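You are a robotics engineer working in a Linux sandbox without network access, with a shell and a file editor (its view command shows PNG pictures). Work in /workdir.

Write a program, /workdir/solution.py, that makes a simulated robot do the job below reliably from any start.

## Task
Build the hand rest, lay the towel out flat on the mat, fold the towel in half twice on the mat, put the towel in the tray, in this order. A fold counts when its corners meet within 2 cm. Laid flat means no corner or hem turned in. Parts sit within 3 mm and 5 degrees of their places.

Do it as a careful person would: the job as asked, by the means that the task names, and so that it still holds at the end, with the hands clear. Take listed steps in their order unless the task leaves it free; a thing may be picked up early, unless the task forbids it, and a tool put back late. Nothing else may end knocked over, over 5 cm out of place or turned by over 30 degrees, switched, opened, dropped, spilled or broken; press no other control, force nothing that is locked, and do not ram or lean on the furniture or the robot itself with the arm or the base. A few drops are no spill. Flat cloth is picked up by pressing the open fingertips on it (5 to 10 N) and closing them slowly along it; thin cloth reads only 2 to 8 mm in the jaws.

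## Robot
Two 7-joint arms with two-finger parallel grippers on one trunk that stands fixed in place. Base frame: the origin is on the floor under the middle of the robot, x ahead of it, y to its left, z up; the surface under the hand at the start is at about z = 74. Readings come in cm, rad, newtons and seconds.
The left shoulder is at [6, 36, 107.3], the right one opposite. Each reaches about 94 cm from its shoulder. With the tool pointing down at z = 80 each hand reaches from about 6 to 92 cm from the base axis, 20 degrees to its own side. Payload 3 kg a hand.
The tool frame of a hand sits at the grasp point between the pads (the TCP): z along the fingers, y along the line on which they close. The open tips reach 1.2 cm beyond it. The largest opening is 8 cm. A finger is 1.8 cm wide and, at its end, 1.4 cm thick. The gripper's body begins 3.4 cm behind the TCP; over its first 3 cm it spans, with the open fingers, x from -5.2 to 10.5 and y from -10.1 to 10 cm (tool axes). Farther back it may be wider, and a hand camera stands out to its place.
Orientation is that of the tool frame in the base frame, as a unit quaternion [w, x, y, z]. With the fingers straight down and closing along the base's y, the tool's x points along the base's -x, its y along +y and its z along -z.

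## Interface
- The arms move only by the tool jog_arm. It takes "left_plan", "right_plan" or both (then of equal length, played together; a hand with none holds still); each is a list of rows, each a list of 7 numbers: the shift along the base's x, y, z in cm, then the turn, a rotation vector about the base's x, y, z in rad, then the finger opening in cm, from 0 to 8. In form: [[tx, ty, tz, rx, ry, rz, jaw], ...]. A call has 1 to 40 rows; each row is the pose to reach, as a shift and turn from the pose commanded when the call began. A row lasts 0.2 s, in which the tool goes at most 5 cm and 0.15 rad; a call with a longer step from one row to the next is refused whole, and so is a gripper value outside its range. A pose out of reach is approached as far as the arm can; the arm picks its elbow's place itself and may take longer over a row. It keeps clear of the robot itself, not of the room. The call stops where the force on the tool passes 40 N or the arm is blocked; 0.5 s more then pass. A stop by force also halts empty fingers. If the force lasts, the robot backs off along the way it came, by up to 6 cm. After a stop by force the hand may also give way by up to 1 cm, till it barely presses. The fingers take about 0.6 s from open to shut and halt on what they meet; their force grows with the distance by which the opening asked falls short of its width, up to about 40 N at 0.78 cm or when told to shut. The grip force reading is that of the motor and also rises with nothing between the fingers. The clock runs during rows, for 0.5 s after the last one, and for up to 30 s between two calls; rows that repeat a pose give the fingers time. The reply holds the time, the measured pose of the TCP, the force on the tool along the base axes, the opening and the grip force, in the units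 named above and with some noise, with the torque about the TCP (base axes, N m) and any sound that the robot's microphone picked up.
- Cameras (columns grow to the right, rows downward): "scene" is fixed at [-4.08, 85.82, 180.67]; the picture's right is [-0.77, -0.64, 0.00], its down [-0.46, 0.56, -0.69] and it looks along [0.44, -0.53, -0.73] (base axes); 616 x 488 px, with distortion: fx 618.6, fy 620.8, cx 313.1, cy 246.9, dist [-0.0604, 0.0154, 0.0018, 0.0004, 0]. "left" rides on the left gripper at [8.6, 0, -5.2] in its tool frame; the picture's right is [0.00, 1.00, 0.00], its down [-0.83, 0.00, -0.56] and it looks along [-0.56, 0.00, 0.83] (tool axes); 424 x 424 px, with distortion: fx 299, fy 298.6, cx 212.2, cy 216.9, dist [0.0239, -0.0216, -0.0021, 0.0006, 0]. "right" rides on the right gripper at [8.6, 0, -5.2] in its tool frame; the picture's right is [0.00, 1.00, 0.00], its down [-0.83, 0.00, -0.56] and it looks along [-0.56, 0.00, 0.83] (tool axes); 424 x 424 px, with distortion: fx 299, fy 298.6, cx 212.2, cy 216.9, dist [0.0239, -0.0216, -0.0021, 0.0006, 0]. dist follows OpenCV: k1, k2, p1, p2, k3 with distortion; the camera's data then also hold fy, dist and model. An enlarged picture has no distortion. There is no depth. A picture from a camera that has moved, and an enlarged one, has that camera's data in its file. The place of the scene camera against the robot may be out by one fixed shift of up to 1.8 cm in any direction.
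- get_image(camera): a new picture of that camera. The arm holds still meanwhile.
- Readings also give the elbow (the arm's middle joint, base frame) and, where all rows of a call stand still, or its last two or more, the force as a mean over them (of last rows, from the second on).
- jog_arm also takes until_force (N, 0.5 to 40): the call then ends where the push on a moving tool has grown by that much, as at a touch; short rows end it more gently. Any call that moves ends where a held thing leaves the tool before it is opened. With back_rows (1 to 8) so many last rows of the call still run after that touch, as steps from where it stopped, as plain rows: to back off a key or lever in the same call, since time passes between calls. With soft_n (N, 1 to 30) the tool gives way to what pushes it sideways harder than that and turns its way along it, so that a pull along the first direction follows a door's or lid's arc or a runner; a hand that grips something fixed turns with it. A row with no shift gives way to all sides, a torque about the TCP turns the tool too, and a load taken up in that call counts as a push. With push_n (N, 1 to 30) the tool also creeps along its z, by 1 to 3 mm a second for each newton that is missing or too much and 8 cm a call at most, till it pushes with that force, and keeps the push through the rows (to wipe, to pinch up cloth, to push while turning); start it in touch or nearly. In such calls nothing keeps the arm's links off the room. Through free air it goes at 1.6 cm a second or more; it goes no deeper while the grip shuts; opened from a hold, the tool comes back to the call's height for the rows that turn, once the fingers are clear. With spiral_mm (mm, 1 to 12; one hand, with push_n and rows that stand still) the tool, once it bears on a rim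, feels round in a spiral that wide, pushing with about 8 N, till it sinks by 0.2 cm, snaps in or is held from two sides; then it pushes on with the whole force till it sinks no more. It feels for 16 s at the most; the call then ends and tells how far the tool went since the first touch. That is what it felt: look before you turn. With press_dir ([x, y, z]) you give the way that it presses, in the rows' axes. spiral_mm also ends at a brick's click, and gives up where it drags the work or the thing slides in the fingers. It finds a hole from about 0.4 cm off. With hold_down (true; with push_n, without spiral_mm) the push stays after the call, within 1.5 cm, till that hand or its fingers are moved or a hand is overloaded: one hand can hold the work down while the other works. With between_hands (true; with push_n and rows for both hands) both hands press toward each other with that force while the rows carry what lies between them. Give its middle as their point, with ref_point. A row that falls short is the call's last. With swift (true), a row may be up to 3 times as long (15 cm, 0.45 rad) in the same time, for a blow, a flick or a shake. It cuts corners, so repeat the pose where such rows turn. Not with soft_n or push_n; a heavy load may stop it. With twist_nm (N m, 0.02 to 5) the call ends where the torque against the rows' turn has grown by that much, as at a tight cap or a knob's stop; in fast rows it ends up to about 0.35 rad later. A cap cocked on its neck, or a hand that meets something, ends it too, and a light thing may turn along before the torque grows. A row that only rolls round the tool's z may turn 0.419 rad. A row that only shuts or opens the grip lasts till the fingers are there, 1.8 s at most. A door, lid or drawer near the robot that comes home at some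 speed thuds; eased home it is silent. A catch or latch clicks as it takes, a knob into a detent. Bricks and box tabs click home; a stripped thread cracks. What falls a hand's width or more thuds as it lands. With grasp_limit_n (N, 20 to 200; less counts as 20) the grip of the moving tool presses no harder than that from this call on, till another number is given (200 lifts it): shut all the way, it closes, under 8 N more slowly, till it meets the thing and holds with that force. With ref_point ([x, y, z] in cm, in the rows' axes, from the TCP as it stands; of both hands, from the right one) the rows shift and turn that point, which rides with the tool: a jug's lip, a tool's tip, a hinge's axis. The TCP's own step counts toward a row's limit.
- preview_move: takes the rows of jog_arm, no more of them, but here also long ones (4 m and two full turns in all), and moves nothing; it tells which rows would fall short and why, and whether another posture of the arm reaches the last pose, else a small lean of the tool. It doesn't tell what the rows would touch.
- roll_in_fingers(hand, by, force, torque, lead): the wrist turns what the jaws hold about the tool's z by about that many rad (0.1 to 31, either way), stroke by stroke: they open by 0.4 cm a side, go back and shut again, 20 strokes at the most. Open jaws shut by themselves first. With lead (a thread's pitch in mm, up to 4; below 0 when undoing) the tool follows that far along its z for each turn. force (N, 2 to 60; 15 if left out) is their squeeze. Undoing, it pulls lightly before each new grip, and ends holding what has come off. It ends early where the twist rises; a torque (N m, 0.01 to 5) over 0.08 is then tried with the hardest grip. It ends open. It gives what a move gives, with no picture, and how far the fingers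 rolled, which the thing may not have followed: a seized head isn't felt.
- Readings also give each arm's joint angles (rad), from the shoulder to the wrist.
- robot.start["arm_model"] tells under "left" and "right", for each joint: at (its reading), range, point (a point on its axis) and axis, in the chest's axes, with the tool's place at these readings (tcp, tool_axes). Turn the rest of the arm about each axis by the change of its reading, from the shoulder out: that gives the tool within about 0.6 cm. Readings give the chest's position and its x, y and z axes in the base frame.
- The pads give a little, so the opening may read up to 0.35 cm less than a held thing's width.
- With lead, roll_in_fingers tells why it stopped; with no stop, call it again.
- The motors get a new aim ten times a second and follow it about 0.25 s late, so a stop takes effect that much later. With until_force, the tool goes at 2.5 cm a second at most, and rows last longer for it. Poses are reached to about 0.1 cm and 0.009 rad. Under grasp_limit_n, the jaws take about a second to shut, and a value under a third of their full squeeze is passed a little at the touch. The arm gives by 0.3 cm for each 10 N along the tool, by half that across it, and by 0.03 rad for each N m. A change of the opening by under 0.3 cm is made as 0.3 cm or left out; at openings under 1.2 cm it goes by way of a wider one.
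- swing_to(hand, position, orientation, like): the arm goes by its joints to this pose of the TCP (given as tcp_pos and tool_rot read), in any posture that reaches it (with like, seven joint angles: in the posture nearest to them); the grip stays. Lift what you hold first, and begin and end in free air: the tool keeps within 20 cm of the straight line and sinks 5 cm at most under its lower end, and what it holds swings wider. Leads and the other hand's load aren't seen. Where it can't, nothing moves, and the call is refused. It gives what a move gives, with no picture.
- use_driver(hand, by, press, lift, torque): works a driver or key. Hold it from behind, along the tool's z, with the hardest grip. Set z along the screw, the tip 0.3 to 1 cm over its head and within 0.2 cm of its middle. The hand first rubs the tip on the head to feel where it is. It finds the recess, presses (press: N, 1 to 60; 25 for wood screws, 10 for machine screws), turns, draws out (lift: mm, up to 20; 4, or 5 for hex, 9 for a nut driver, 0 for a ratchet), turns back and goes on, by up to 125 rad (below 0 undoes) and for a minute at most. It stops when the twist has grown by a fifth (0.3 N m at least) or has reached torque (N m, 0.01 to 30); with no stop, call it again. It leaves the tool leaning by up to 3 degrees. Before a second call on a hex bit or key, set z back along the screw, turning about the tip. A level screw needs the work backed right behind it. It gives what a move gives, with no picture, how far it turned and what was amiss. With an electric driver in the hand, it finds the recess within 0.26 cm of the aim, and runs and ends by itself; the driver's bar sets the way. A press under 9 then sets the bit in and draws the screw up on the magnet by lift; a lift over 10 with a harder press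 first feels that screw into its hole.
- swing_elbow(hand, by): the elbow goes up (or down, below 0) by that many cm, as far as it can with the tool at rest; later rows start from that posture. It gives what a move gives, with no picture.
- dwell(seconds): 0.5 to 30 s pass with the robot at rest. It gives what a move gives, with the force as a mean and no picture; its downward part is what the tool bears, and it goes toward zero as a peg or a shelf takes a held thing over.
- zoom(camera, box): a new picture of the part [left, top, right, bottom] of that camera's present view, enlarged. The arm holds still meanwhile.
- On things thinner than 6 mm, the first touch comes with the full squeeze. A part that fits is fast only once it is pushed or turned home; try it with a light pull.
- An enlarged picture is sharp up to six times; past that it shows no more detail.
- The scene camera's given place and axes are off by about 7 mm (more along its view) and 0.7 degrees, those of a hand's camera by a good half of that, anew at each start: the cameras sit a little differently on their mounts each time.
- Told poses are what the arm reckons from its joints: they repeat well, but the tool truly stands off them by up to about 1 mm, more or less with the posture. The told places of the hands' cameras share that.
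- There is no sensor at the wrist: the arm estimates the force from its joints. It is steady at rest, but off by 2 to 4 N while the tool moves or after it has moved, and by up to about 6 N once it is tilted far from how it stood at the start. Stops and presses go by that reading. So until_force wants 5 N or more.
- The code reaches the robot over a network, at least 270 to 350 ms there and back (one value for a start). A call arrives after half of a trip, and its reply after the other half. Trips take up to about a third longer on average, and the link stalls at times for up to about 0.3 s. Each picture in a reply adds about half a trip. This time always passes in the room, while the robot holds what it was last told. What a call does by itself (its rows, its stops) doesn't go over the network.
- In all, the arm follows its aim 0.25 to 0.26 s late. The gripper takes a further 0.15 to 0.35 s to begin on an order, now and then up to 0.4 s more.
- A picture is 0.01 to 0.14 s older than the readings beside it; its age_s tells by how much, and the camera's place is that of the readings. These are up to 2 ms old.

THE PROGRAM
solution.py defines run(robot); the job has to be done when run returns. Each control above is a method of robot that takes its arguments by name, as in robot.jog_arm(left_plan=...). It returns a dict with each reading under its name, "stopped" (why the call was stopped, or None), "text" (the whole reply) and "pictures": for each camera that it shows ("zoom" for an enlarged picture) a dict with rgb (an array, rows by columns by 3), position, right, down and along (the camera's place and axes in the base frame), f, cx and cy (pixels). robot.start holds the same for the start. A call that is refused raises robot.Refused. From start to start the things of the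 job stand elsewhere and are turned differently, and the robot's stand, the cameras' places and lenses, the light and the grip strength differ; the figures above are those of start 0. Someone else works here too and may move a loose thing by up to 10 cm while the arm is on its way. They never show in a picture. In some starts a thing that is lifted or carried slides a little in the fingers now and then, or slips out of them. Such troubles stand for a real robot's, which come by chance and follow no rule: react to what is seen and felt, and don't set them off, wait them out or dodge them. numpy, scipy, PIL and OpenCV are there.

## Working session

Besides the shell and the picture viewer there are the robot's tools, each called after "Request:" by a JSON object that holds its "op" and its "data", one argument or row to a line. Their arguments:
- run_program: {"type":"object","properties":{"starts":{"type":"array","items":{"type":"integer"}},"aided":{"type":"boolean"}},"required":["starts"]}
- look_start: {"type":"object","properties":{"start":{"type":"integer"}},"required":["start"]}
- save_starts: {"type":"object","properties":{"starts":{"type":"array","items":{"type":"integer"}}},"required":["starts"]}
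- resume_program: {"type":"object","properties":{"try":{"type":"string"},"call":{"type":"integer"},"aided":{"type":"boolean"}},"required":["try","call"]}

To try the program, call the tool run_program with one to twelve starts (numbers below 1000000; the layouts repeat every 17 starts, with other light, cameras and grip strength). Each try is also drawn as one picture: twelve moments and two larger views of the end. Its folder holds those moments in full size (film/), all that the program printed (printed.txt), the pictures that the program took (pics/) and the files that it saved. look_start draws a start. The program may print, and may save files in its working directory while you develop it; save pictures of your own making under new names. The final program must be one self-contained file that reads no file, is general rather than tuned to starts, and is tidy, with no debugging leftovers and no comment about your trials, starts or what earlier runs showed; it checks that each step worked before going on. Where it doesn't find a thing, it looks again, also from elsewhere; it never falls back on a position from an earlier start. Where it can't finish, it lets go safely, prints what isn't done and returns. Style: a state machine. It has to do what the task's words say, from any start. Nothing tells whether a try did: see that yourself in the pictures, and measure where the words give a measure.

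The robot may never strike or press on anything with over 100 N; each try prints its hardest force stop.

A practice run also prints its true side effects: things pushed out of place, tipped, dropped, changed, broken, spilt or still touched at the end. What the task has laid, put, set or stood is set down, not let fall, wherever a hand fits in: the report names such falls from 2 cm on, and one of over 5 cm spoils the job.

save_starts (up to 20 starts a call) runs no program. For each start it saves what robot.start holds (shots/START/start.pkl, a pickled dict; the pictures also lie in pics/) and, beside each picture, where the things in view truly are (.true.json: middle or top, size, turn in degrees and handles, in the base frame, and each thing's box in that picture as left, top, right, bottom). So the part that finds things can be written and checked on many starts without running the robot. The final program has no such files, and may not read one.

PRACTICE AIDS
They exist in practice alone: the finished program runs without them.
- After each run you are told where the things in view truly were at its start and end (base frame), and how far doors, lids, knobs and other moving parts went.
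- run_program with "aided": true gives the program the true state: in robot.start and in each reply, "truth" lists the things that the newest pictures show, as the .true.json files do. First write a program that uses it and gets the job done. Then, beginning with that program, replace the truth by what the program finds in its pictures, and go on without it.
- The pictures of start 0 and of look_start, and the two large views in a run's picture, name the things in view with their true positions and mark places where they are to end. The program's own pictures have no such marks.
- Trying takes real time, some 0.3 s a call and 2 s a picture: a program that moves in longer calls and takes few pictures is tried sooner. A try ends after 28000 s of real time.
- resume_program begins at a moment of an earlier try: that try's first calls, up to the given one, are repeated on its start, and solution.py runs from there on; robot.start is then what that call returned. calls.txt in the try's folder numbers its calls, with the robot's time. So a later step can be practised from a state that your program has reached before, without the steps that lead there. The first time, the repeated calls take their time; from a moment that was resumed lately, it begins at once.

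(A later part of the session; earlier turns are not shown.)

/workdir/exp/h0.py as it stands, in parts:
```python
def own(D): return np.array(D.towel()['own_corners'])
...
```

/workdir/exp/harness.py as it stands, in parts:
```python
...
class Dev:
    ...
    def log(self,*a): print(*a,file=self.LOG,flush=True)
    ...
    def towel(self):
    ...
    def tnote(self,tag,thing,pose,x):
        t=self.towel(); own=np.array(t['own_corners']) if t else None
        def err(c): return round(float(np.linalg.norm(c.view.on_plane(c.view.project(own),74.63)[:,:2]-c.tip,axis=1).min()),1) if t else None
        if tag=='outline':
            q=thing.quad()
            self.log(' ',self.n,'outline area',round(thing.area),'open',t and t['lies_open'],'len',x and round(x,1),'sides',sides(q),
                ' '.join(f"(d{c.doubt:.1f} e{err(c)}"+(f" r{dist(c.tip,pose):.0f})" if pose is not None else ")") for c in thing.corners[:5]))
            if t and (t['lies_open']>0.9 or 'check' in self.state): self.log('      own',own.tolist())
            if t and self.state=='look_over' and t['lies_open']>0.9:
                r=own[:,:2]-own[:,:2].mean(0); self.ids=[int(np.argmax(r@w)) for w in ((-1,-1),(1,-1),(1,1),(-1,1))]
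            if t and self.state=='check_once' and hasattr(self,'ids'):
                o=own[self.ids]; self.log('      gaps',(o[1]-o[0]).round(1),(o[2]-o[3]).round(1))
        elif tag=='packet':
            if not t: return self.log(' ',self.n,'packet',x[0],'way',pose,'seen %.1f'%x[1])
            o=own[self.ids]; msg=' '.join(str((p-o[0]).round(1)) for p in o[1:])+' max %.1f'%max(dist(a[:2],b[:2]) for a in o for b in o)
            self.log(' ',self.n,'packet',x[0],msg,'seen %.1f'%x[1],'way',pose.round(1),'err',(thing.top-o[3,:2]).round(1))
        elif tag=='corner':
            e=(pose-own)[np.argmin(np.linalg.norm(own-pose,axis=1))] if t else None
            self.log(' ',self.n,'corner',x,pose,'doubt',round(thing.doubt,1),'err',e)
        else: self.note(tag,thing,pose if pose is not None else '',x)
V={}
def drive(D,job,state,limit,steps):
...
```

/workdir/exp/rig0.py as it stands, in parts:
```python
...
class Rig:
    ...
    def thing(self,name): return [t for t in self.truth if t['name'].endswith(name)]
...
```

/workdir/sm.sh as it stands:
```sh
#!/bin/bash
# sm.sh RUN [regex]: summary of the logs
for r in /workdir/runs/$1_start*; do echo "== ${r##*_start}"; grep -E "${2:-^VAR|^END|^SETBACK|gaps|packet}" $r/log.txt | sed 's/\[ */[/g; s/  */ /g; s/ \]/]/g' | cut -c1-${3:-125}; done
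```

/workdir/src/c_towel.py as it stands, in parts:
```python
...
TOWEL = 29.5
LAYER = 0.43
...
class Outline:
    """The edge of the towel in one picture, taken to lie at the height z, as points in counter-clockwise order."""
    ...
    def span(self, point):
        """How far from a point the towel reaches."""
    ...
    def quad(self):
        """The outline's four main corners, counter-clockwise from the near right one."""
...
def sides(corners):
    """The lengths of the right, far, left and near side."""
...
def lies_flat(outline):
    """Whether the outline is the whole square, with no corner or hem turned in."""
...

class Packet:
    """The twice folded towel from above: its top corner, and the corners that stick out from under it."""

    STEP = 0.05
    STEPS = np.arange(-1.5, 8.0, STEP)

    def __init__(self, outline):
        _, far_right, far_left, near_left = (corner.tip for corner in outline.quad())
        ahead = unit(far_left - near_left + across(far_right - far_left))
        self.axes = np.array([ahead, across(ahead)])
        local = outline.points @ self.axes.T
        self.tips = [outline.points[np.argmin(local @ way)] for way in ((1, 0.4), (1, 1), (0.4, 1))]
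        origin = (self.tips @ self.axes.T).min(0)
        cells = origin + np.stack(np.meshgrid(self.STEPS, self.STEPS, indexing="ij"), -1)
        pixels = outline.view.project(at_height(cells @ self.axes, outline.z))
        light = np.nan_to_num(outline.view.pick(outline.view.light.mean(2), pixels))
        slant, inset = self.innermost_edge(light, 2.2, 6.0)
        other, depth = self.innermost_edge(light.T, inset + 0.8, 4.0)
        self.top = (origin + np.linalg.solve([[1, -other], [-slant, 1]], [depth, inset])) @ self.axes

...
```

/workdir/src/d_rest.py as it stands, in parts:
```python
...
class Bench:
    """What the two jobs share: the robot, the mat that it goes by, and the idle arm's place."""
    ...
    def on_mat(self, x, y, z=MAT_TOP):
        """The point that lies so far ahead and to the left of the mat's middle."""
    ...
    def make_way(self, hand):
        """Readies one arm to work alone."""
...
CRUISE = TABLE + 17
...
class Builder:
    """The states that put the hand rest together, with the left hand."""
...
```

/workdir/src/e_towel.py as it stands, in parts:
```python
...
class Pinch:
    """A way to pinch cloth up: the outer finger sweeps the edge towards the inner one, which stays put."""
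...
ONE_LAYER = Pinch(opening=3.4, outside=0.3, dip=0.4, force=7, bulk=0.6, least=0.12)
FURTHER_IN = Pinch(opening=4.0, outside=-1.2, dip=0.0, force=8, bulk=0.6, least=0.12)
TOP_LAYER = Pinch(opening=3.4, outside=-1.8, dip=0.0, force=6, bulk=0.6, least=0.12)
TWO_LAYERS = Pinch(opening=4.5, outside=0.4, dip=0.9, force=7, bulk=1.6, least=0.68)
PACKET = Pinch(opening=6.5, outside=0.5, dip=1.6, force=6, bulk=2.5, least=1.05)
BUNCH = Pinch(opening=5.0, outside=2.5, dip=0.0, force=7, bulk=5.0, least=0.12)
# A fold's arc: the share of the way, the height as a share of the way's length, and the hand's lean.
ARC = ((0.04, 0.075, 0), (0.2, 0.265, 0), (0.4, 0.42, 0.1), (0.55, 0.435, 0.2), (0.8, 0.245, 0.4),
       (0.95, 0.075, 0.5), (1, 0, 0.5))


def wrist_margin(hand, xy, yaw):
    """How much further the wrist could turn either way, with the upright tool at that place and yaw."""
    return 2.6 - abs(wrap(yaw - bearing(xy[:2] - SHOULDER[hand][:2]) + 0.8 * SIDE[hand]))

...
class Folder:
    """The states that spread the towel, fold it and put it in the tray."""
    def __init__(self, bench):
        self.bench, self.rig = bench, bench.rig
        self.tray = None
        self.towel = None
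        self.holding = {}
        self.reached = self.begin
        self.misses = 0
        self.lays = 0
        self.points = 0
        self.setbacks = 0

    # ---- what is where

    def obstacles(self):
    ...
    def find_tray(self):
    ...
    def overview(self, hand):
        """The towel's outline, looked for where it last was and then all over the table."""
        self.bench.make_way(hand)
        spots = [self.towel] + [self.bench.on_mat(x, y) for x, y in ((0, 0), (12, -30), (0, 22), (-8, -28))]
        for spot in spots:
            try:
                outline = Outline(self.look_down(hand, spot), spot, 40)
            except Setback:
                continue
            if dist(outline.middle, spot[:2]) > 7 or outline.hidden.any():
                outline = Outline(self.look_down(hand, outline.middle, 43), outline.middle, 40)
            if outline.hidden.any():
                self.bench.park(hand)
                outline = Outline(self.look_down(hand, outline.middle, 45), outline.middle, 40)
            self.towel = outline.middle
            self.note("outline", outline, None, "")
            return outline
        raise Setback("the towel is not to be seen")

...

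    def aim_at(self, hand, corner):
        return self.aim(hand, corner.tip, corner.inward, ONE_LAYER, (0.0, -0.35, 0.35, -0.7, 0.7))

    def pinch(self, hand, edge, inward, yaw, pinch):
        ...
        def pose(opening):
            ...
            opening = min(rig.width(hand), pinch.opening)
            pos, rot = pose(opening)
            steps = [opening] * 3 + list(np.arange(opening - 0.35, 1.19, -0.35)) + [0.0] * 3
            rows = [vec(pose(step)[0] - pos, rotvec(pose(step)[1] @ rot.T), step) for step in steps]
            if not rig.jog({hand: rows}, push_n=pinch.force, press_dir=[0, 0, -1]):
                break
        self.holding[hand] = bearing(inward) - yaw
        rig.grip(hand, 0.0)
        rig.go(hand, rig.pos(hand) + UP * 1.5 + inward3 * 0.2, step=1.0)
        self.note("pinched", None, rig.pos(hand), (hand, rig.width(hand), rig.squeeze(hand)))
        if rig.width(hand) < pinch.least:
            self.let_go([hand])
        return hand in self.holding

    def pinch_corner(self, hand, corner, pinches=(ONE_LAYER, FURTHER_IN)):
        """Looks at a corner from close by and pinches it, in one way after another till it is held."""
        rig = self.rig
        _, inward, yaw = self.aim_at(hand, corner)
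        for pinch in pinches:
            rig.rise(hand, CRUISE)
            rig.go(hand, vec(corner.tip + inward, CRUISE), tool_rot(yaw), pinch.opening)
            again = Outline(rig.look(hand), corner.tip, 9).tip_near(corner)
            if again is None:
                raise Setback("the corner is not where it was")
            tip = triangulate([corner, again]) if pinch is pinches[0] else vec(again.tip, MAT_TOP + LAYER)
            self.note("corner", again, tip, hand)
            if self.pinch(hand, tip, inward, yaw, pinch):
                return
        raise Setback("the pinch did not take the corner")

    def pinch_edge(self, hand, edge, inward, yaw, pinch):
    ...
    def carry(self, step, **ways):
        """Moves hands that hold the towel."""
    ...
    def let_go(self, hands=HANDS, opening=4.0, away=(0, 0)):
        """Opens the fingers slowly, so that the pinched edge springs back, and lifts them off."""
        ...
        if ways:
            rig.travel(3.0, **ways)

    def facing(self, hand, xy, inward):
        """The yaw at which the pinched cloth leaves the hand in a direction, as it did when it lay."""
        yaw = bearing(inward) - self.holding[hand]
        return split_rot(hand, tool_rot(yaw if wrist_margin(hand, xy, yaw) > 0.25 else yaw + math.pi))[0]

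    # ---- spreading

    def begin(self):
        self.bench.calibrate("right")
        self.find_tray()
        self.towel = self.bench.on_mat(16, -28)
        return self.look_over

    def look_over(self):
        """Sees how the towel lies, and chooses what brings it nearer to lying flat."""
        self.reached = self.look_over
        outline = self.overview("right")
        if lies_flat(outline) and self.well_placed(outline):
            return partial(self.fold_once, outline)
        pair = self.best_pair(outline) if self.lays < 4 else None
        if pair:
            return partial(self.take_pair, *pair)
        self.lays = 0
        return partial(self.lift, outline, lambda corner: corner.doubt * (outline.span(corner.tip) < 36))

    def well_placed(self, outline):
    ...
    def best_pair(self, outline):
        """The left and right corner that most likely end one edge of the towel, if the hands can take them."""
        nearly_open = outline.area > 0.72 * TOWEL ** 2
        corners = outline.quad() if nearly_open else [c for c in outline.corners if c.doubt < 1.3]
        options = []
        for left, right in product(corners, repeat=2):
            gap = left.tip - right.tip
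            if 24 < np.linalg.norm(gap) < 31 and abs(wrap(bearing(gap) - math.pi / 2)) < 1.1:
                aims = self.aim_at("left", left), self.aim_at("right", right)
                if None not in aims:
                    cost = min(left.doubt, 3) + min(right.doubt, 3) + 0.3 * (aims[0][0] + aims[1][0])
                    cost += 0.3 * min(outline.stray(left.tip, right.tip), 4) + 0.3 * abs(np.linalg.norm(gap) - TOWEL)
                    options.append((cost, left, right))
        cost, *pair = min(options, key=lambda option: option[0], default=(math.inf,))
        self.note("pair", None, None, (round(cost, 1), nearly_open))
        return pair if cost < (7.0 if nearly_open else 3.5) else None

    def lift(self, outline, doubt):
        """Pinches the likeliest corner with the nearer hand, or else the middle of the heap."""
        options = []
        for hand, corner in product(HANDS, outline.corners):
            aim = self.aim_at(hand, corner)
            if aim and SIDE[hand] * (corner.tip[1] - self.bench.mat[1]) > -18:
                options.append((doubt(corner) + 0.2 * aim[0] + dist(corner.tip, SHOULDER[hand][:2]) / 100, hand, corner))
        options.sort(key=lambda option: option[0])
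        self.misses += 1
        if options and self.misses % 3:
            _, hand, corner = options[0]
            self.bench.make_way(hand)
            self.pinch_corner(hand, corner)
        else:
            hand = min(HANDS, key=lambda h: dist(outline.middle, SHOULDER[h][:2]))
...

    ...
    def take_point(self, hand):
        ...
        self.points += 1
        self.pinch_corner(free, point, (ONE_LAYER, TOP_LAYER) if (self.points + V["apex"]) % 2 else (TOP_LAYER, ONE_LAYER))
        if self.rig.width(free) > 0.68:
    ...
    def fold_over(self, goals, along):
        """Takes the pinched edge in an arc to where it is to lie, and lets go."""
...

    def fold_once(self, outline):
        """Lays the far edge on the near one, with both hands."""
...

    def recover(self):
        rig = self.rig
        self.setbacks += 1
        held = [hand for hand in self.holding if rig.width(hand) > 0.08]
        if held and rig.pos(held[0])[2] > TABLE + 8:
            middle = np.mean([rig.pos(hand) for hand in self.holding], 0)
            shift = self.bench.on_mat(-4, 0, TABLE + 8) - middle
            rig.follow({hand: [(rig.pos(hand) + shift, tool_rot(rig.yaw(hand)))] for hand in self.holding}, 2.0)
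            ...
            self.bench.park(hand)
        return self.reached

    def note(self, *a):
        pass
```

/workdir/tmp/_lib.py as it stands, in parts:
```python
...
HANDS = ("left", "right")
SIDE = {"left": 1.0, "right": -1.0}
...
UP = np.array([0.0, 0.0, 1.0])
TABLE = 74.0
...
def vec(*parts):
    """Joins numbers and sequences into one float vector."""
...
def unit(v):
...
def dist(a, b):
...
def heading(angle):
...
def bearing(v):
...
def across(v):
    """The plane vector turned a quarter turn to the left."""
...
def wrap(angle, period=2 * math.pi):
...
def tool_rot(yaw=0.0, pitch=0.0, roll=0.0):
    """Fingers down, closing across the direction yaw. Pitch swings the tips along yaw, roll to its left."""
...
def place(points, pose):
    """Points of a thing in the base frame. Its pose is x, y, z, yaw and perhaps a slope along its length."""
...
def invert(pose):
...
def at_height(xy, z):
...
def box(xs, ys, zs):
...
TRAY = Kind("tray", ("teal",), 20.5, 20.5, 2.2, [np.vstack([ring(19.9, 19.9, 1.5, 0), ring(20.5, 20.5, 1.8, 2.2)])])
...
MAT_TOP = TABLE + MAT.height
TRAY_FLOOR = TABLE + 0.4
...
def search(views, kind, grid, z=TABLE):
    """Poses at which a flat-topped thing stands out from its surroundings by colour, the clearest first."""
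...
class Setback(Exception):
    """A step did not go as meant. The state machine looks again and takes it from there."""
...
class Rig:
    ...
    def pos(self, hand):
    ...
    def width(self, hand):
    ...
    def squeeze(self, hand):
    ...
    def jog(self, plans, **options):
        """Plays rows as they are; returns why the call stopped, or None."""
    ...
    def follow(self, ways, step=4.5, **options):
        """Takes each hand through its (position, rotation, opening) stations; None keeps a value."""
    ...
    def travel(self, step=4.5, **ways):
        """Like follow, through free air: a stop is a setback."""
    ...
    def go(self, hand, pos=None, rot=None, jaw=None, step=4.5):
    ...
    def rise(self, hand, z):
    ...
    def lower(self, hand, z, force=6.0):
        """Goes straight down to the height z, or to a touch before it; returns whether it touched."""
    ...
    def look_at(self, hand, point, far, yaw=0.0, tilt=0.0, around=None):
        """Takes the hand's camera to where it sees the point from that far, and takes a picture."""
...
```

Request:
{"op": "resume_program", "data": {
  "try": "033_start7",
  "call": 393,
  "aided": true
}}

```text
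start 7: the program ran to its end; ended at 1024 s after 56 calls; force stops 0; side effects: none; picture: runs/043_start7/film.png
truly, at the start (base frame, cm): hand rest foot middle [65.0, 22.9, 75.4], turned -90.0 degrees; hand rest leg middle [38.2, 21.7, 77.1], turned 93.0 degrees; hand rest leg middle [72.5, 13.0, 77.1], turned 106.0 degrees; hand rest cradle middle [47.2, 25.0, 75.3], turned -104.0 degrees; hand rest cushion middle [56.4, 23.0, 75.5], turned 89.0 degrees; towel middle [71.0, -41.3, 76.0], its own corners [[62.2, -46.8, 74.3], [69.3, -38.7, 74.2], [68.0, -26.6, 74.4], [84.1, -46.4, 74.5]], 37% lying open; mat top [53.5, -7.6, 74.2], turned 90.0 degrees; tray top [45.7, -39.0, 74.4], turned -92.0 degrees; tray middle [45.7, -39.0, 75.1], turned -92.0 degrees; hand rest leaflet middle [89.7, 11.0, 87.3], turned -86.0 degrees
truly, at the end (base frame, cm): hand rest foot middle [62.5, 30.3, 75.4], turned -161.0 degrees; hand rest leg middle [56.0, 28.1, 78.5], turned 25.0 degrees; hand rest leg middle [68.9, 32.6, 78.5], turned 33.0 degrees; hand rest cradle middle [62.4, 30.4, 81.7], turned -161.0 degrees; hand rest cushion middle [62.5, 30.4, 83.7], turned 19.0 degrees; towel middle [45.0, 3.0, 75.5], its own corners [[38.2, -3.7, 75.9], [38.4, -4.7, 75.6], [37.8, -4.2, 74.5], [38.4, -2.4, 76.8]], 25% lying open; mat top [53.5, -7.6, 74.2], turned 90.0 degrees; tray top [45.7, -39.0, 74.4], turned -92.0 degrees; hand rest leaflet middle [89.7, 11.0, 87.3], turned -86.0 degrees
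start (0.6 -0.7) (0.6 -0.8) (0.8 0.6) max 1.4 
loop 5.5 1.02 (0.6 -0.6) (0.7 -0.5) (0.8 1.0) max 1.6 d (0.0 0.1) (0.1 0.3) (-0.0 0.4)
loop 4.5 0.9 (0.6 -0.5) (0.4 0.0) (0.6 1.6) max 2.1 d (0.0 0.1) (-0.3 0.5) (-0.2 0.6)
loop 5.5 0.96 (0.6 -0.6) (0.4 0.1) (0.6 1.6) max 2.2 d (-0.0 -0.1) (0.0 0.1) (0.0 -0.0)
loop 6.5 1.0 (0.6 -0.5) (0.4 0.5) (0.6 1.8) max 2.3 d (0.0 0.1) (-0.0 0.4) (-0.0 0.2)
```

```bash
cd /workdir && grep -B4 -A3 "row 2 (.*left the tool" runs/033_start10/log.txt runs/033_start12/log.txt | cut -d- -f2- | cut -c1-150 | grep -v outline; sed -n '310,316p' runs/033_start10/calls.txt | cut -c1-260
```

```text
      own [[38.1, -6.0, 74.5], [38.1, 23.1, 74.6], [67.2, 22.6, 75.0], [67.5, -6.5, 74.5]]
fold_once 302 665.7 q3 0.206 0.239
  308 pinched  [64.5  20.16 76.64] ('left', 0.59, 4.3) 
runs/033_start10/log.txt:   STOP 313 stopped in row 2 (right hand): the held thing left the tool; the commanded pose is now the measured one
runs/033_start10/log.txt:SETBACK 313 stopped in row 2 (right hand): the held thing left the tool; the commanded pose is now the measured one
recover 313 700.0 q3 0.501 0.035
look_over 318 714.8 q3 0.223 -0.281
-
      own [[38.2, -7.0, 74.5], [37.4, 22.4, 74.6], [66.8, 22.5, 75.4], [67.4, -6.4, 74.5]]
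fold_once 344 782.3 q3 0.347 0.192
  350 pinched  [64.19 20.24 76.55] ('left', 0.41, 31.0) 
runs/033_start10/log.txt:   STOP 355 stopped in row 2 (right hand): the held thing left the tool; the commanded pose is now the measured one
runs/033_start10/log.txt:SETBACK 355 stopped in row 2 (right hand): the held thing left the tool; the commanded pose is now the measured one
recover 355 816.7 q3 0.607 -0.03
look_over 360 831.9 q3 0.368 -0.33
-
  207 pair   (inf, False) 
lift 207 411.8 q3 -0.002 0.052
  209 corner right [ 68.94 -24.79  74.63] doubt 1.9 err [ 0.14 -0.09  0.33]
runs/033_start12/log.txt:   STOP 214 stopped in row 2 (right hand): the held thing left the tool; the commanded pose is now the measured one
runs/033_start12/log.txt:SETBACK 214 stopped in row 2 (right hand): the held thing left the tool; the commanded pose is now the measured one
recover 214 425.9 q3 -0.002 -0.068
look_over 217 434.3 q3 -0.003 -0.316
-
trail 298 638.6 q3 -0.01 0.183
regrasp 300 651.7 q3 -0.01 0.606
  304 corner left [57.79 11.53 74.73] doubt 1.5 err [-0.31 -0.07 -0.07]
runs/033_start12/log.txt:   STOP 309 stopped in row 2 (left hand): the held thing left the tool; the commanded pose is now the measured one
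runs/033_start12/log.txt:SETBACK 309 stopped in row 2 (left hand): the held thing left the tool; the commanded pose is now the measured one
recover 309 670.1 q3 0.585 0.604
look_over 314 682.2 q3 0.264 0.086
-
      own [[38.5, 14.4, 74.5], [67.7, 13.1, 74.5], [67.3, -15.9, 74.8], [37.8, -15.2, 74.5]]
fold_once 361 801.2 q3 -0.005 0.611
  367 pinched  [64.84 10.52 77.06] ('left', 0.37, 10.1) 
runs/033_start12/log.txt:   STOP 372 stopped in row 2 (right hand): the held thing left the tool; the commanded pose is now the measured one
runs/033_start12/log.txt:SETBACK 372 stopped in row 2 (right hand): the held thing left the tool; the commanded pose is now the measured one
recover 372 833.8 q3 0.321 0.264
look_over 377 847.1 q3 0.017 -0.026
310 693.6 s jog_arm
311 697.5 s jog_arm
312 698.6 s jog_arm
313 700.0 s jog_arm
314 703.4 s jog_arm
315 705.1 s jog_arm
316 708.7 s jog_arm
```

```bash
cd /workdir && python3 - <<'E'
import re,glob,numpy as np
rows=[]
for f in sorted(glob.glob('runs/03[13]_start*/log.txt')+glob.glob('runs/027_start*/log.txt')):
    ls=open(f).read().split('\n'); st=None
    for i,l in enumerate(ls):
        m=re.match(r'^([a-z_]+) \d',l)
        if m: st=m.group(1)
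        m=re.search(r"(\d+) pinched.*\('(\w+)', ([\d.-]+), ([\d.-]+)\)",l)
        if m:
            stop=any('40 N' in x for x in ls[i-2:i] if 'STOP' in x)
            lost=False
            for x in ls[i+1:i+14]:
                if re.search(r"pinched.*'%s'"%m.group(2),x) or x.startswith(('look_over','check','recover')): break
                if 'left the tool' in x and m.group(2) in x or 'slipped' in x: lost=True
            rows.append((st,float(m.group(3)),float(m.group(4)),stop,lost))
for lo,hi in ((0,12),(12,20),(20,99)):
    r=[x for x in rows if lo<=x[2]<hi and x[1]>0.12]; print(lo,hi,len(r),'lost',sum(x[4] for x in r),'after stop',sum(x[3] for x in r),np.round(np.mean([x[1] for x in r]),2))
print('empty',sum(x[1]<=0.12 for x in rows),len(rows))
print(sorted([x[:3] for x in rows if x[2]<12 and x[1]>0.12]))
E
grep -h "hardest\|force stop" runs/033_start*/printed.txt runs/033_start16/*.txt | head -3; ls runs/033_start16
```

```text
0 12 120 lost 9 after stop 6 0.47
12 20 28 lost 2 after stop 3 0.64
20 99 235 lost 6 after stop 12 0.57
empty 15 398
[('fold_once', 0.36, 7.7), ('fold_once', 0.37, 3.3), ('fold_once', 0.37, 10.1), ('fold_once', 0.4, 7.2), ('fold_once', 0.4, 8.7), ('fold_once', 0.44, 8.6), ('fold_once', 0.44, 10.1), ('fold_once', 0.46, 8.4), ('fold_once', 0.48, 9.7), ('fold_once', 0.5, 7.6), ('fold_once', 0.51, 8.4), ('fold_once', 0.53, 7.7), ('fold_once', 0.54, 6.3), ('fold_once', 0.55, 5.7), ('fold_once', 0.55, 5.8), ('fold_once', 0.55, 6.0), ('fold_once', 0.59, 3.7), ('fold_once', 0.59, 4.3), ('fold_once', 0.62, 3.1), ('fold_once', 0.62, 3.9), ('fold_once', 0.62, 5.4), ('fold_once', 0.66, 3.3), ('fold_twice', 0.73, 9.5), ('fold_twice', 0.73, 10.0), ('lift', 0.3, 7.7), ('lift', 0.34, 8.6), ('lift', 0.35, 6.8), ('lift', 0.36, 5.0), ('lift', 0.36, 6.5),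 ('lift', 0.38, 5.4), ('lift', 0.42, 3.2), ('lift', 0.42, 3.9), ('lift', 0.42, 5.4), ('lift', 0.42, 9.2), ('lift', 0.44, 5.6), ('lift', 0.44, 7.0), ('lift', 0.44, 9.5), ('lift', 0.46, 3.1), ('lift', 0.48, 6.0), ('lift', 0.49, 4.5), ('lift', 0.49, 4.9), ('lift', 0.49, 6.8), ('lift', 0.49, 7.6), ('lift', 0.51, 3.0), ('lift', 0.54, 7.1), ('lift', 0.61, 8.3), ('lift', 0.64, 9.2), ('lift', 0.71, 9.5), ('lift', 0.73, 10.3), ('lift', 0.73, 10.7), ('regrasp', 0.33, 4.3), ('regrasp', 0.33, 6.6), ('regrasp', 0.33, 8.2), ('regrasp', 0.33, 8.3), ('regrasp', 0.34, 5.8), ('regrasp', 0.34, 7.3), ('regrasp', 0.35, 4.5), ('regrasp', 0.35, 7.0), ('regrasp', 0.35, 7.9), ('regrasp', 0.36, 5.3), ('regrasp', 0.36, 6.3), ('regrasp', 0.37, 6.2), ('regrasp', 0.37, 6.9), ('regrasp', 0.4, 4.9), ('regrasp', 0.41, 6.9), ('regrasp', 0.42, 8.7), ('regrasp', 0.44, 7.1), ('regrasp', 0.44, 8.4), ('regrasp', 0.48, 7.2), ('regrasp', 0.49, 4.0), ('regrasp', 0.5, 7.7), ('regrasp', 0.51, 10.3), ('regrasp', 0.52, 5.4), ('regrasp', 0.54, 2.6), ('regrasp', 0.61, 10.0), ('regrasp', 0.73, 8.8), ('take_pair', 0.31, 9.4), ('take_pair', 0.32, 6.8), ('take_pair', 0.33, 5.4), ('take_pair', 0.34, 6.4), ('take_pair', 0.34, 8.1), ('take_pair', 0.34, 8.9), ('take_pair', 0.36, 5.5), ('take_pair', 0.37, 6.0), ('take_pair', 0.37, 6.2), ('take_pair', 0.39, 6.3), ('take_pair', 0.41, 9.2), ('take_pair', 0.41, 10.8), ('take_pair', 0.42, 8.4), ('take_pair', 0.43, 8.0), ('take_pair', 0.45, 6.2), ('take_pair', 0.45, 8.6), ('take_pair', 0.48, 8.4), ('take_pair', 0.48, 10.8), ('take_pair', 0.5, 4.5), ('take_pair', 0.52, 5.1), ('take_pair', 0.53, 6.8), ('take_pair', 0.56, 4.0), ('take_pair', 0.57, 3.7), ('take_pair', 0.58, 4.0), ('take_pair', 0.61, 8.2), ('take_pair', 0.63, 4.1), ('take_pair', 0.65, 3.8), ('take_point', 0.35, 6.0), ('take_point',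 0.36, 7.6), ('take_point', 0.4, 9.1), ('take_point', 0.41, 6.0), ('take_point', 0.42, 7.5), ('take_point', 0.43, 7.2), ('take_point', 0.44, 7.8), ('take_point', 0.44, 11.6), ('take_point', 0.48, 5.9), ('take_point', 0.48, 6.2), ('take_point', 0.48, 7.0), ('take_point', 0.55, 4.0), ('take_point', 0.6, 5.5), ('take_point', 0.62, 2.5), ('take_point', 0.62, 9.0), ('take_point', 0.65, 4.7), ('take_point', 0.65, 5.1)]
calls.txt
film
film.png
log.txt
pics
printed.txt
shots.json
solution.py
```

```bash
cd /workdir && python3 - <<'E'
import re,glob,numpy as np,ast
np.set_printoptions(precision=2,suppress=True)
R=[]
for f in sorted(glob.glob('/workdir/runs/03[13]_start*/log.txt')):
    st=None;flat=None;once=None
    for l in open(f):
        m=re.match(r'^([a-z_]+) \d',l)
        if m: st=m.group(1)
        if l.strip().startswith('own'):
            o=np.array(ast.literal_eval(l.strip()[4:]))
            if st=='look_over':
                r=o[:,:2]-o[:,:2].mean(0); ids=[int(np.argmax(r@w)) for w in ((-1,-1),(1,-1),(1,1),(-1,1))]
            if st=='check_once': once=o[ids]
            if st=='check_twice' and once is not None:
                o=o[ids]; R.append(np.r_[(o-once)[0,:2],(o-once)[1,:2],(o[3]-o[0])[:2]]); once=None
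R=np.array(R); print(len(R),R.mean(0),R.std(0),np.abs(R).max(0)); print(R[-10:].T)
E
cat tmp/undef.py
```

```text
21 [-0.   -0.   -0.09 -0.23  0.55  0.4 ] [0.03 0.04 0.17 0.35 0.93 0.88] [0.1 0.1 0.4 1.  2.3 2.6]
[[ 0.   0.   0.   0.   0.   0.   0.   0.   0.   0. ]
 [ 0.   0.   0.   0.   0.   0.1  0.   0.   0.   0. ]
 [-0.1 -0.3 -0.1 -0.3 -0.2  0.  -0.2 -0.4 -0.2  0. ]
 [ 0.  -0.1  0.  -0.1  0.   0.3  0.  -0.1 -0.1  0. ]
 [ 0.5  1.1  2.3  0.6  1.5  0.6  1.2  1.6  1.7  1.1]
 [ 0.   0.  -0.3  0.4 -0.6  0.6  0.2 -0.3  0.4  0.6]]
import ast,sys,builtins,symtable
src=open('/workdir/solution.py').read(); t=symtable.symtable(src,'s','exec'); g={s.get_name() for s in t.get_symbols() if s.is_assigned() or s.is_imported() or s.is_namespace()}
used=set()
def walk(x):
    for s in x.get_symbols():
        if s.is_referenced() and (s.is_global() or x is t):
            used.add(s.get_name())
            if s.get_name() not in g and not hasattr(builtins,s.get_name()): print('undefined',s.get_name(),x.get_name())
        if x is not t and x.get_type()=='function' and s.is_local() and not s.is_referenced() and not s.is_parameter() and s.get_name()!='_' and not any(s.get_name() in [y.get_name() for y in c.get_symbols()] for c in x.get_children()): print('unused local',s.get_name(),x.get_name())
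    for c in x.get_children(): walk(c)
walk(t); print('unused globals',g-used)
tree=ast.parse(src); attrs={n.attr for n in ast.walk(tree) if isinstance(n,ast.Attribute) and isinstance(n.ctx,ast.Load)}
defs={f.name for c in tree.body if isinstance(c,ast.ClassDef) for f in c.body if isinstance(f,ast.FunctionDef)}
print('unused methods',defs-attrs-{'__init__'})
```

```bash
cd /workdir && rm -rf src_ctx5 && cp -r src src_ctx5 && python3 - <<'E'
import re
p='/workdir/src/e_towel.py'; s=open(p).read()
def sub(a,b,n=1):
    global s
    assert s.count(a)>=1,(a,s.count(a)); s=s.replace(a,b) if n==0 else s.replace(a,b,n)
sub('''TWO_LAYERS = Pinch(opening=4.5, outside=0.4, dip=0.9, force=7, bulk=1.6, least=0.68)
PACKET = Pinch(opening=6.5, outside=0.5, dip=1.6, force=6, bulk=2.5, least=1.05)
''','''PEEL = Pinch(opening=3.4, outside=-3.0, dip=0.0, force=6, bulk=0.6, least=0.12)
TWO_LAYERS = Pinch(opening=4.5, outside=0.4, dip=0.9, force=7, bulk=1.6, least=0.52)
PACKET = Pinch(opening=5.5, outside=0.5, dip=1.6, force=6, bulk=2.5, least=0.6)
''')
sub('''       (0.95, 0.075, 0.5), (1, 0, 0.5))
''','''       (0.95, 0.075, 0.5), (1, 0, 0.5))
# The second fold takes the inner layer round a shorter bend than the outer one, so the first fold leaves its left
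# corner this far ahead and inward of the one below, and its right corner as far the other way.
STAGGER = np.array([0.4, -0.6])
MEET = 1.7
''')
sub('''        self.holding = {}
        self.reached = self.begin
        self.misses = 0
        self.lays = 0
        self.points = 0
''','''        self.holding = {}
        self.lowest = {}
        self.reached = self.begin
        self.retries = 0
        self.misses = 0
        self.lifts = 0
        self.lays = 0
        self.points = 0
''')
sub('''    def aim_at(self, hand, corner):
        return self.aim(hand, corner.tip, corner.inward, ONE_LAYER, (0.0, -0.35, 0.35, -0.7, 0.7))
''','''    def aim_at(self, hand, corner, pinch=ONE_LAYER):
        return self.aim(hand, corner.tip, corner.inward, pinch, (0.0, -0.35, 0.35, -0.7, 0.7))
''')
sub('''        rig.go(hand, rig.pos(hand) + UP * 1.5 + inward3 * 0.2, step=1.0)
''','''        if rig.squeeze(hand) < 15 and rig.width(hand) > 0.12 and V["firm"]:
            self.note("weak", None, None, (hand, rig.width(hand), rig.squeeze(hand)))
            rig.jog({hand: [np.zeros(7)]}, grasp_limit_n=V["firm"])
            self.note("firm", None, None, (hand, rig.width(hand), rig.squeeze(hand)))
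        rig.follow({hand: [(rig.pos(hand) + UP * 1.5 + inward3 * 0.2,)]}, 1.0)
''')
sub('''        _, inward, yaw = self.aim_at(hand, corner)
        for pinch in pinches:
''','''        _, inward, yaw = self.aim_at(hand, corner) or self.aim_at(hand, corner, pinches[0])
        for pinch in pinches:
''')
sub('''    # ---- spreading

''','''    def arrive(self, state):
        """Notes the state from which to go on after a setback."""
        if state != self.reached:
            self.reached, self.retries = state, 0

    # ---- spreading

''')
sub('''        self.reached = self.look_over
        outline = self.overview("right")
        if lies_flat(outline) and self.well_placed(outline):
            return partial(self.fold_once, outline)
        pair = self.best_pair(outline) if self.lays < 4 else None
        if pair:
            return partial(self.take_pair, *pair)
        self.lays = 0
        return partial(self.lift, outline, lambda corner: corner.doubt * (outline.span(corner.tip) < 36))
''','''        self.arrive(self.look_over)
        outline = self.overview("right")
        if lies_flat(outline) and self.well_placed(outline):
            self.lifts = self.lays = 0
            return partial(self.fold_once, outline)
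        pair = self.best_pair(outline)
        if pair:
            return partial(self.take_pair, *pair)
        return partial(self.lift, outline, lambda corner: corner.doubt * (outline.span(corner.tip) < 36))

    def unfold(self):
        """Takes the top layer of a badly folded towel by its corner, to spread it anew."""
        self.arrive(self.look_over)
        outline = self.overview("right")
        return partial(self.lift, outline, lambda corner: dist(corner.tip, outline.quad()[3].tip), peel=True)
''')
sub('''        nearly_open = outline.area > 0.72 * TOWEL ** 2
''','''        nearly_open = outline.area > 0.72 * TOWEL ** 2
        if self.lays >= (5 if nearly_open else 2):
            return None
''')
sub('''    def lift(self, outline, doubt):
        """Pinches the likeliest corner with the nearer hand, or else the middle of the heap."""
        options = []
        for hand, corner in product(HANDS, outline.corners):
            aim = self.aim_at(hand, corner)
''','''    def lift(self, outline, doubt, peel=False):
        """Pinches the likeliest corner with the nearer hand, or else the middle of the heap."""
        self.lifts, self.lays, options = self.lifts + 1, 0, []
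        pinches = (PEEL, FURTHER_IN) if peel or self.lifts % 3 == 0 else (ONE_LAYER, FURTHER_IN)
        for hand, corner in product(HANDS, outline.corners):
            aim = self.aim_at(hand, corner, pinches[0])
''')
sub('''            self.bench.make_way(hand)
            self.pinch_corner(hand, corner)
        else:''','''            self.bench.make_way(hand)
            self.pinch_corner(hand, corner, pinches)
        else:''')
sub('''(ONE_LAYER, TOP_LAYER) if (self.points + V["apex"]) % 2 else (TOP_LAYER, ONE_LAYER))''','''(TOP_LAYER, ONE_LAYER) if self.points % 2 else (ONE_LAYER, TOP_LAYER))''')
i=s.index('    def fold_once(self, outline):'); j=s.index('    def recover(self):')
s=s[:i]+'''    def stack(self, outline, side, floor):
        """Looks straight down on the layers at the folded towel's near left or near right corner."""
        near_right, far_right, far_left, near_left = (corner.tip for corner in outline.quad())
        ahead = unit(far_right - near_right + across(far_right - far_left))
        axes, corner = np.array([ahead, -SIDE[side] * across(ahead)]), near_left if side == "left" else near_right
        middle = vec(corner + vec(6, 6) @ axes, floor + 1.5)
        self.rig.rise("right", CRUISE)
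        self.rig.go("right", jaw=8.0)
        view = self.rig.look_at("right", vec(corner + vec(2, 2) @ axes, middle[2]), 30,
                                around=middle + box((-11, 11), (-11, 11), (0,)))
        return Stack(Outline(view, middle, 11, floor + 1.2), axes)

    def nudge(self, point, shift):
        """Draws the top layer along under the closed fingertips."""
        rig = self.rig
        rig.travel(3.0, right=[(vec(point, TABLE + 10), tool_rot(), 0.0), (vec(point, TABLE + 5),)])
        if not rig.lower("right", MAT_TOP):
            raise Setback("the fingers found nothing to press on")
        start = rig.pos("right") + 0.12 * UP
        end = start + vec(shift, 0)
        rig.travel(0.5, right=[(start,), (start,), (end,), (end,), (end + UP,)])

    def align(self, outline, side, offset):
        """Nudges the top corner to its place over the lowest one; returns whether the corners meet."""
        for tries in range(3):
            stack = self.stack(outline, side, MAT_TOP)
            way = self.lowest[side] + offset @ stack.axes - stack.top
            self.note("stack", stack, way, (side, tries, stack.spread(self.lowest[side])))
            if tries == 2 or not 0.5 < np.linalg.norm(way) < 4:
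                break
            self.nudge(stack.top + vec(3, 3.5) @ stack.axes, way)
        return stack.spread(self.lowest[side]) < MEET

    def fold_once(self, outline):
        """Lays the far edge on the near one, with both hands."""
        near_right, far_right, far_left, near_left = (corner.tip for corner in outline.quad())
        hem = unit(far_left - far_right)
        along, goals = across(hem), {}
        self.bench.make_way("left")
        for hand, far, near in (("left", far_left, near_left), ("right", far_right, near_right)):
            inset = -SIDE[hand] * 2.4 * hem
            self.pinch_edge(hand, vec(far + inset, MAT_TOP), along, bearing(along) + SIDE[hand] * math.pi / 2, ONE_LAYER)
            goals[hand] = vec(near + inset - 2.4 * along + 0.8 * STAGGER @ [-SIDE[hand] * along, -hem], MAT_TOP + 3.1)
            self.lowest[hand] = near - 0.2 * along
        self.fold_over(goals, along)
        self.towel = (3 * (near_left + near_right) + far_left + far_right) / 8
        return self.check_once

    def check_once(self):
        self.arrive(self.check_once)
        outline = self.overview("right")
        if has_sides(outline, 14.8, 30.1) and all(self.align(outline, side, SIDE[side] * STAGGER) for side in HANDS):
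            return self.fold_twice
        return self.unfold

    def fold_twice(self):
        """Lays the right end on the left one, so that the fold faces the tray."""
        near_right, far_right, far_left, near_left = (corner.tip for corner in self.overview("right").quad())
        left, right = (near_left + far_left) / 2, (near_right + far_right) / 2
        along = unit(left - right)
        self.pinch_edge("right", vec(right, MAT_TOP + LAYER), along, bearing(along) - math.pi / 2, TWO_LAYERS)
        self.fold_over({"right": vec(left - 3.3 * along + 0.5 * across(along), MAT_TOP + 4.4)}, along)
        self.towel = (3 * left + right) / 4
        return self.check_twice

    def check_twice(self):
        self.arrive(self.check_twice)
        outline = self.overview("right")
        if not has_sides(outline, 15.2, 15.2):
            return self.check_once
        return self.stow if self.align(outline, "left", vec(0, -0.15)) else self.unfold

    def stow(self):
        """Takes the folded towel by its fold, which leaves the corners alone, and draws it over the tray's rim."""
        rig, hand = self.rig, "right"
        self.find_tray()
        near, far = (corner.tip for corner in self.overview(hand).quad()[:2])
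        aim = self.aim(hand, (near + far) / 2, across(unit(far - near)), PACKET)
        if aim is None:
            raise Setback("the folded towel is out of reach")
        _, inward, yaw = aim
        self.pinch_edge(hand, vec((near + far) / 2, MAT_TOP + 4 * LAYER), inward, yaw, PACKET)
        self.arrive(self.check_stowed)
        swing = wrap(self.tray[3] - bearing(inward), math.pi / 2)
        back, floor = vec(heading(bearing(inward) + swing), 0), vec(self.tray[:2], TRAY_FLOOR)
        way = [(floor + x * back + z * UP, tool_rot(yaw + swing)) for x, z in ((13, 6), (-3.4, 6), (-4.2, 3.2))]
        self.carry(1.5, **{hand: [(vec(rig.pos(hand)[:2], TRAY_FLOOR + 6),)] + way})
        self.towel = self.tray[:2]
        self.let_go(HANDS, 4.5)
        return self.check_stowed

    def check_stowed(self):
        """The towel has to lie within the tray's rim, with its corners still together."""
        self.find_tray()
        outline = self.overview("right")
        off = self.tray[:2] - outline.middle
        reach = np.abs(place(at_height(outline.points, TABLE), invert(self.tray))[:, :2]).max()
        self.note("tray", None, off, reach)
        if not has_sides(outline, 15.2, 15.2):
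            return self.unfold
        if np.linalg.norm(off) > 7:
            return self.stow
        if reach > TRAY.width / 2:
            self.nudge(outline.middle, off)
            raise Setback("the towel lay on the tray's rim")
        stack = self.stack(outline, "left", TRAY_FLOOR)
        self.note("stack", stack, vec(0, 0), ("left", 0, stack.spread()))
        return None if stack.spread() < MEET else self.unfold

'''+s[j:]
sub('''        self.setbacks += 1
        held =''','''        self.setbacks += 1
        self.retries += 1
        held =''')
sub('''            shift = self.bench.on_mat(-4, 0, TABLE + 8) - middle''','''            shift = self.bench.on_mat(-4, 0, TABLE + 8) - middle''')
sub('''        return self.reached

''','''        return self.unfold if self.retries > 3 and self.reached not in (self.begin, self.look_over) else self.reached

''')
open(p,'w').write(s)

p='/workdir/src/c_towel.py'; s=open(p).read()
i=s.index('\n\n\nclass Packet:'); j=s.index('        origin = (self.tips')
s=s[:i]+'''
def has_sides(outline, deep, wide):
    """Whether the outline is roughly that of the towel folded to a size."""
    return np.abs(sides(outline.quad()) - (deep, wide, deep, wide)).max() < 3.0


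class Stack:
    """A corner of the folded towel from above: the top layer's own corner, and the tips that stick out from under it.

    Its axes run along the two edges, into the towel."""

    STEP = 0.05
    STEPS = np.arange(-1.5, 8.0, STEP)

    def __init__(self, outline, axes):
        self.axes = axes
        local = outline.points @ axes.T
        self.tips = [outline.points[np.argmin(local @ way)] for way in ((1, 0.4), (1, 1), (0.4, 1))]
'''+s[j:]
s=s.replace('\n\ndef has_sides','\n\n\ndef has_sides') if '\n\n\ndef has_sides' not in s else s
s=s.rstrip('\n')+'''

    def spread(self, *covered):
        """How far apart the corners lie, with those that are known to lie out of sight."""
        return max(dist(a, b) for a, b in product([self.top, *self.tips, *covered], repeat=2))


'''
open(p,'w').write(s)

p='/workdir/exp/harness.py'; s=open(p).read()
i=s.index("            if t and self.state=='look_over' and t['lies_open']>0.9:"); j=s.index("        elif tag=='corner':")
s=s[:i]+'''            if t and self.state=='look_over' and t['lies_open']>0.9:
                r=own[:,:2]-own[:,:2].mean(0); self.ids=[int(np.argmax(r@w)) for w in ((-1,1),(1,1),(1,-1),(-1,-1))]
        elif tag=='stack':
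            f=lambda p:'(%.1f %.1f)'%(p[0],p[1])
            if not t: return self.log(' ',self.n,'stack',self.state[6:],x[0],x[1],'way',f(pose),'seen %.1f'%x[2])
            o=own[self.ids][:,:2]
            if self.state=='check_once': o=o[:2] if x[0]=='left' else o[:1:-1]
            msg=' '.join(f((p-o[0])@thing.axes.T) for p in o[1:])+' max %.1f'%max(dist(a,b) for a in o for b in o)
            self.log(' ',self.n,'stack',self.state[6:],x[0][0],x[1],msg,'seen %.1f'%x[2],'way',f(pose@thing.axes.T),'err',f((thing.top-o[-1])@thing.axes.T))
'''+s[j:]
open(p,'w').write(s)
E
sed -i 's/gaps|packet/stack/' sm.sh
cat > exp/t_all.py <<'E'
def run(robot):
    bench=Bench(robot); rig=bench.rig; D=Dev(rig); b=Builder(bench); b.note=D.note
    k=int(abs(robot.start['left_tcp_pos'][0])*100)
    V.update(firm=(35,100)[k%2]); D.log('VAR',V)
    drive(D,b,b.begin,6,40)
    f=Folder(bench); f.note=D.tnote
    drive(D,f,f.begin,10,60)
    f.recover()
E
./mk.sh exp/harness.py exp/t_all.py && python3 tmp/undef.py; sed -n '/^def lies_flat/,/^class Stack/p' src/c_towel.py; tail -c 300 src/c_towel.py
```

```text
unused local corner ring
unused local other silhouette
unused local lines sharpen
unused local pose calibrate
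unused local middle find_fallen_leg
unused local local __init__
unused local base follow
unused local shift survey
unused local outward grasp_for
unused local on_mat put_aside
unused local half lay_triangle
unused local path lay_triangle
unused local half lay_out
unused local path lay_out
unused local goal fold_over
unused local start fold_over
unused local yaw fold_over
unused local back stow
unused local floor stow
unused local shift recover
unused local r tnote
unused globals {'run'}
unused methods set()
def lies_flat(outline):
    """Whether the outline is the whole square, with no corner or hem turned in."""
    corners = outline.quad()
    return (outline.area > 0.95 * TOWEL ** 2 and sides(corners).min() > TOWEL - 1.2
            and all(abs(c.angle - math.pi / 2) < 0.3 and c.blunt < 0.7 for c in corners)
            and all(outline.stray(a.tip, b.tip) < 1.1 for a, b in zip(corners, corners[1:] + corners[:1])))


def has_sides(outline, deep, wide):
    """Whether the outline is roughly that of the towel folded to a size."""
    return np.abs(sides(outline.quad()) - (deep, wide, deep, wide)).max() < 3.0


class Stack:
 0.25))
        return slope, float(np.median(offsets - slope * steps[rows]))

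    def spread(self, *covered):
        """How far apart the corners lie, with those that are known to lie out of sight."""
        return max(dist(a, b) for a, b in product([self.top, *self.tips, *covered], repeat=2))
```

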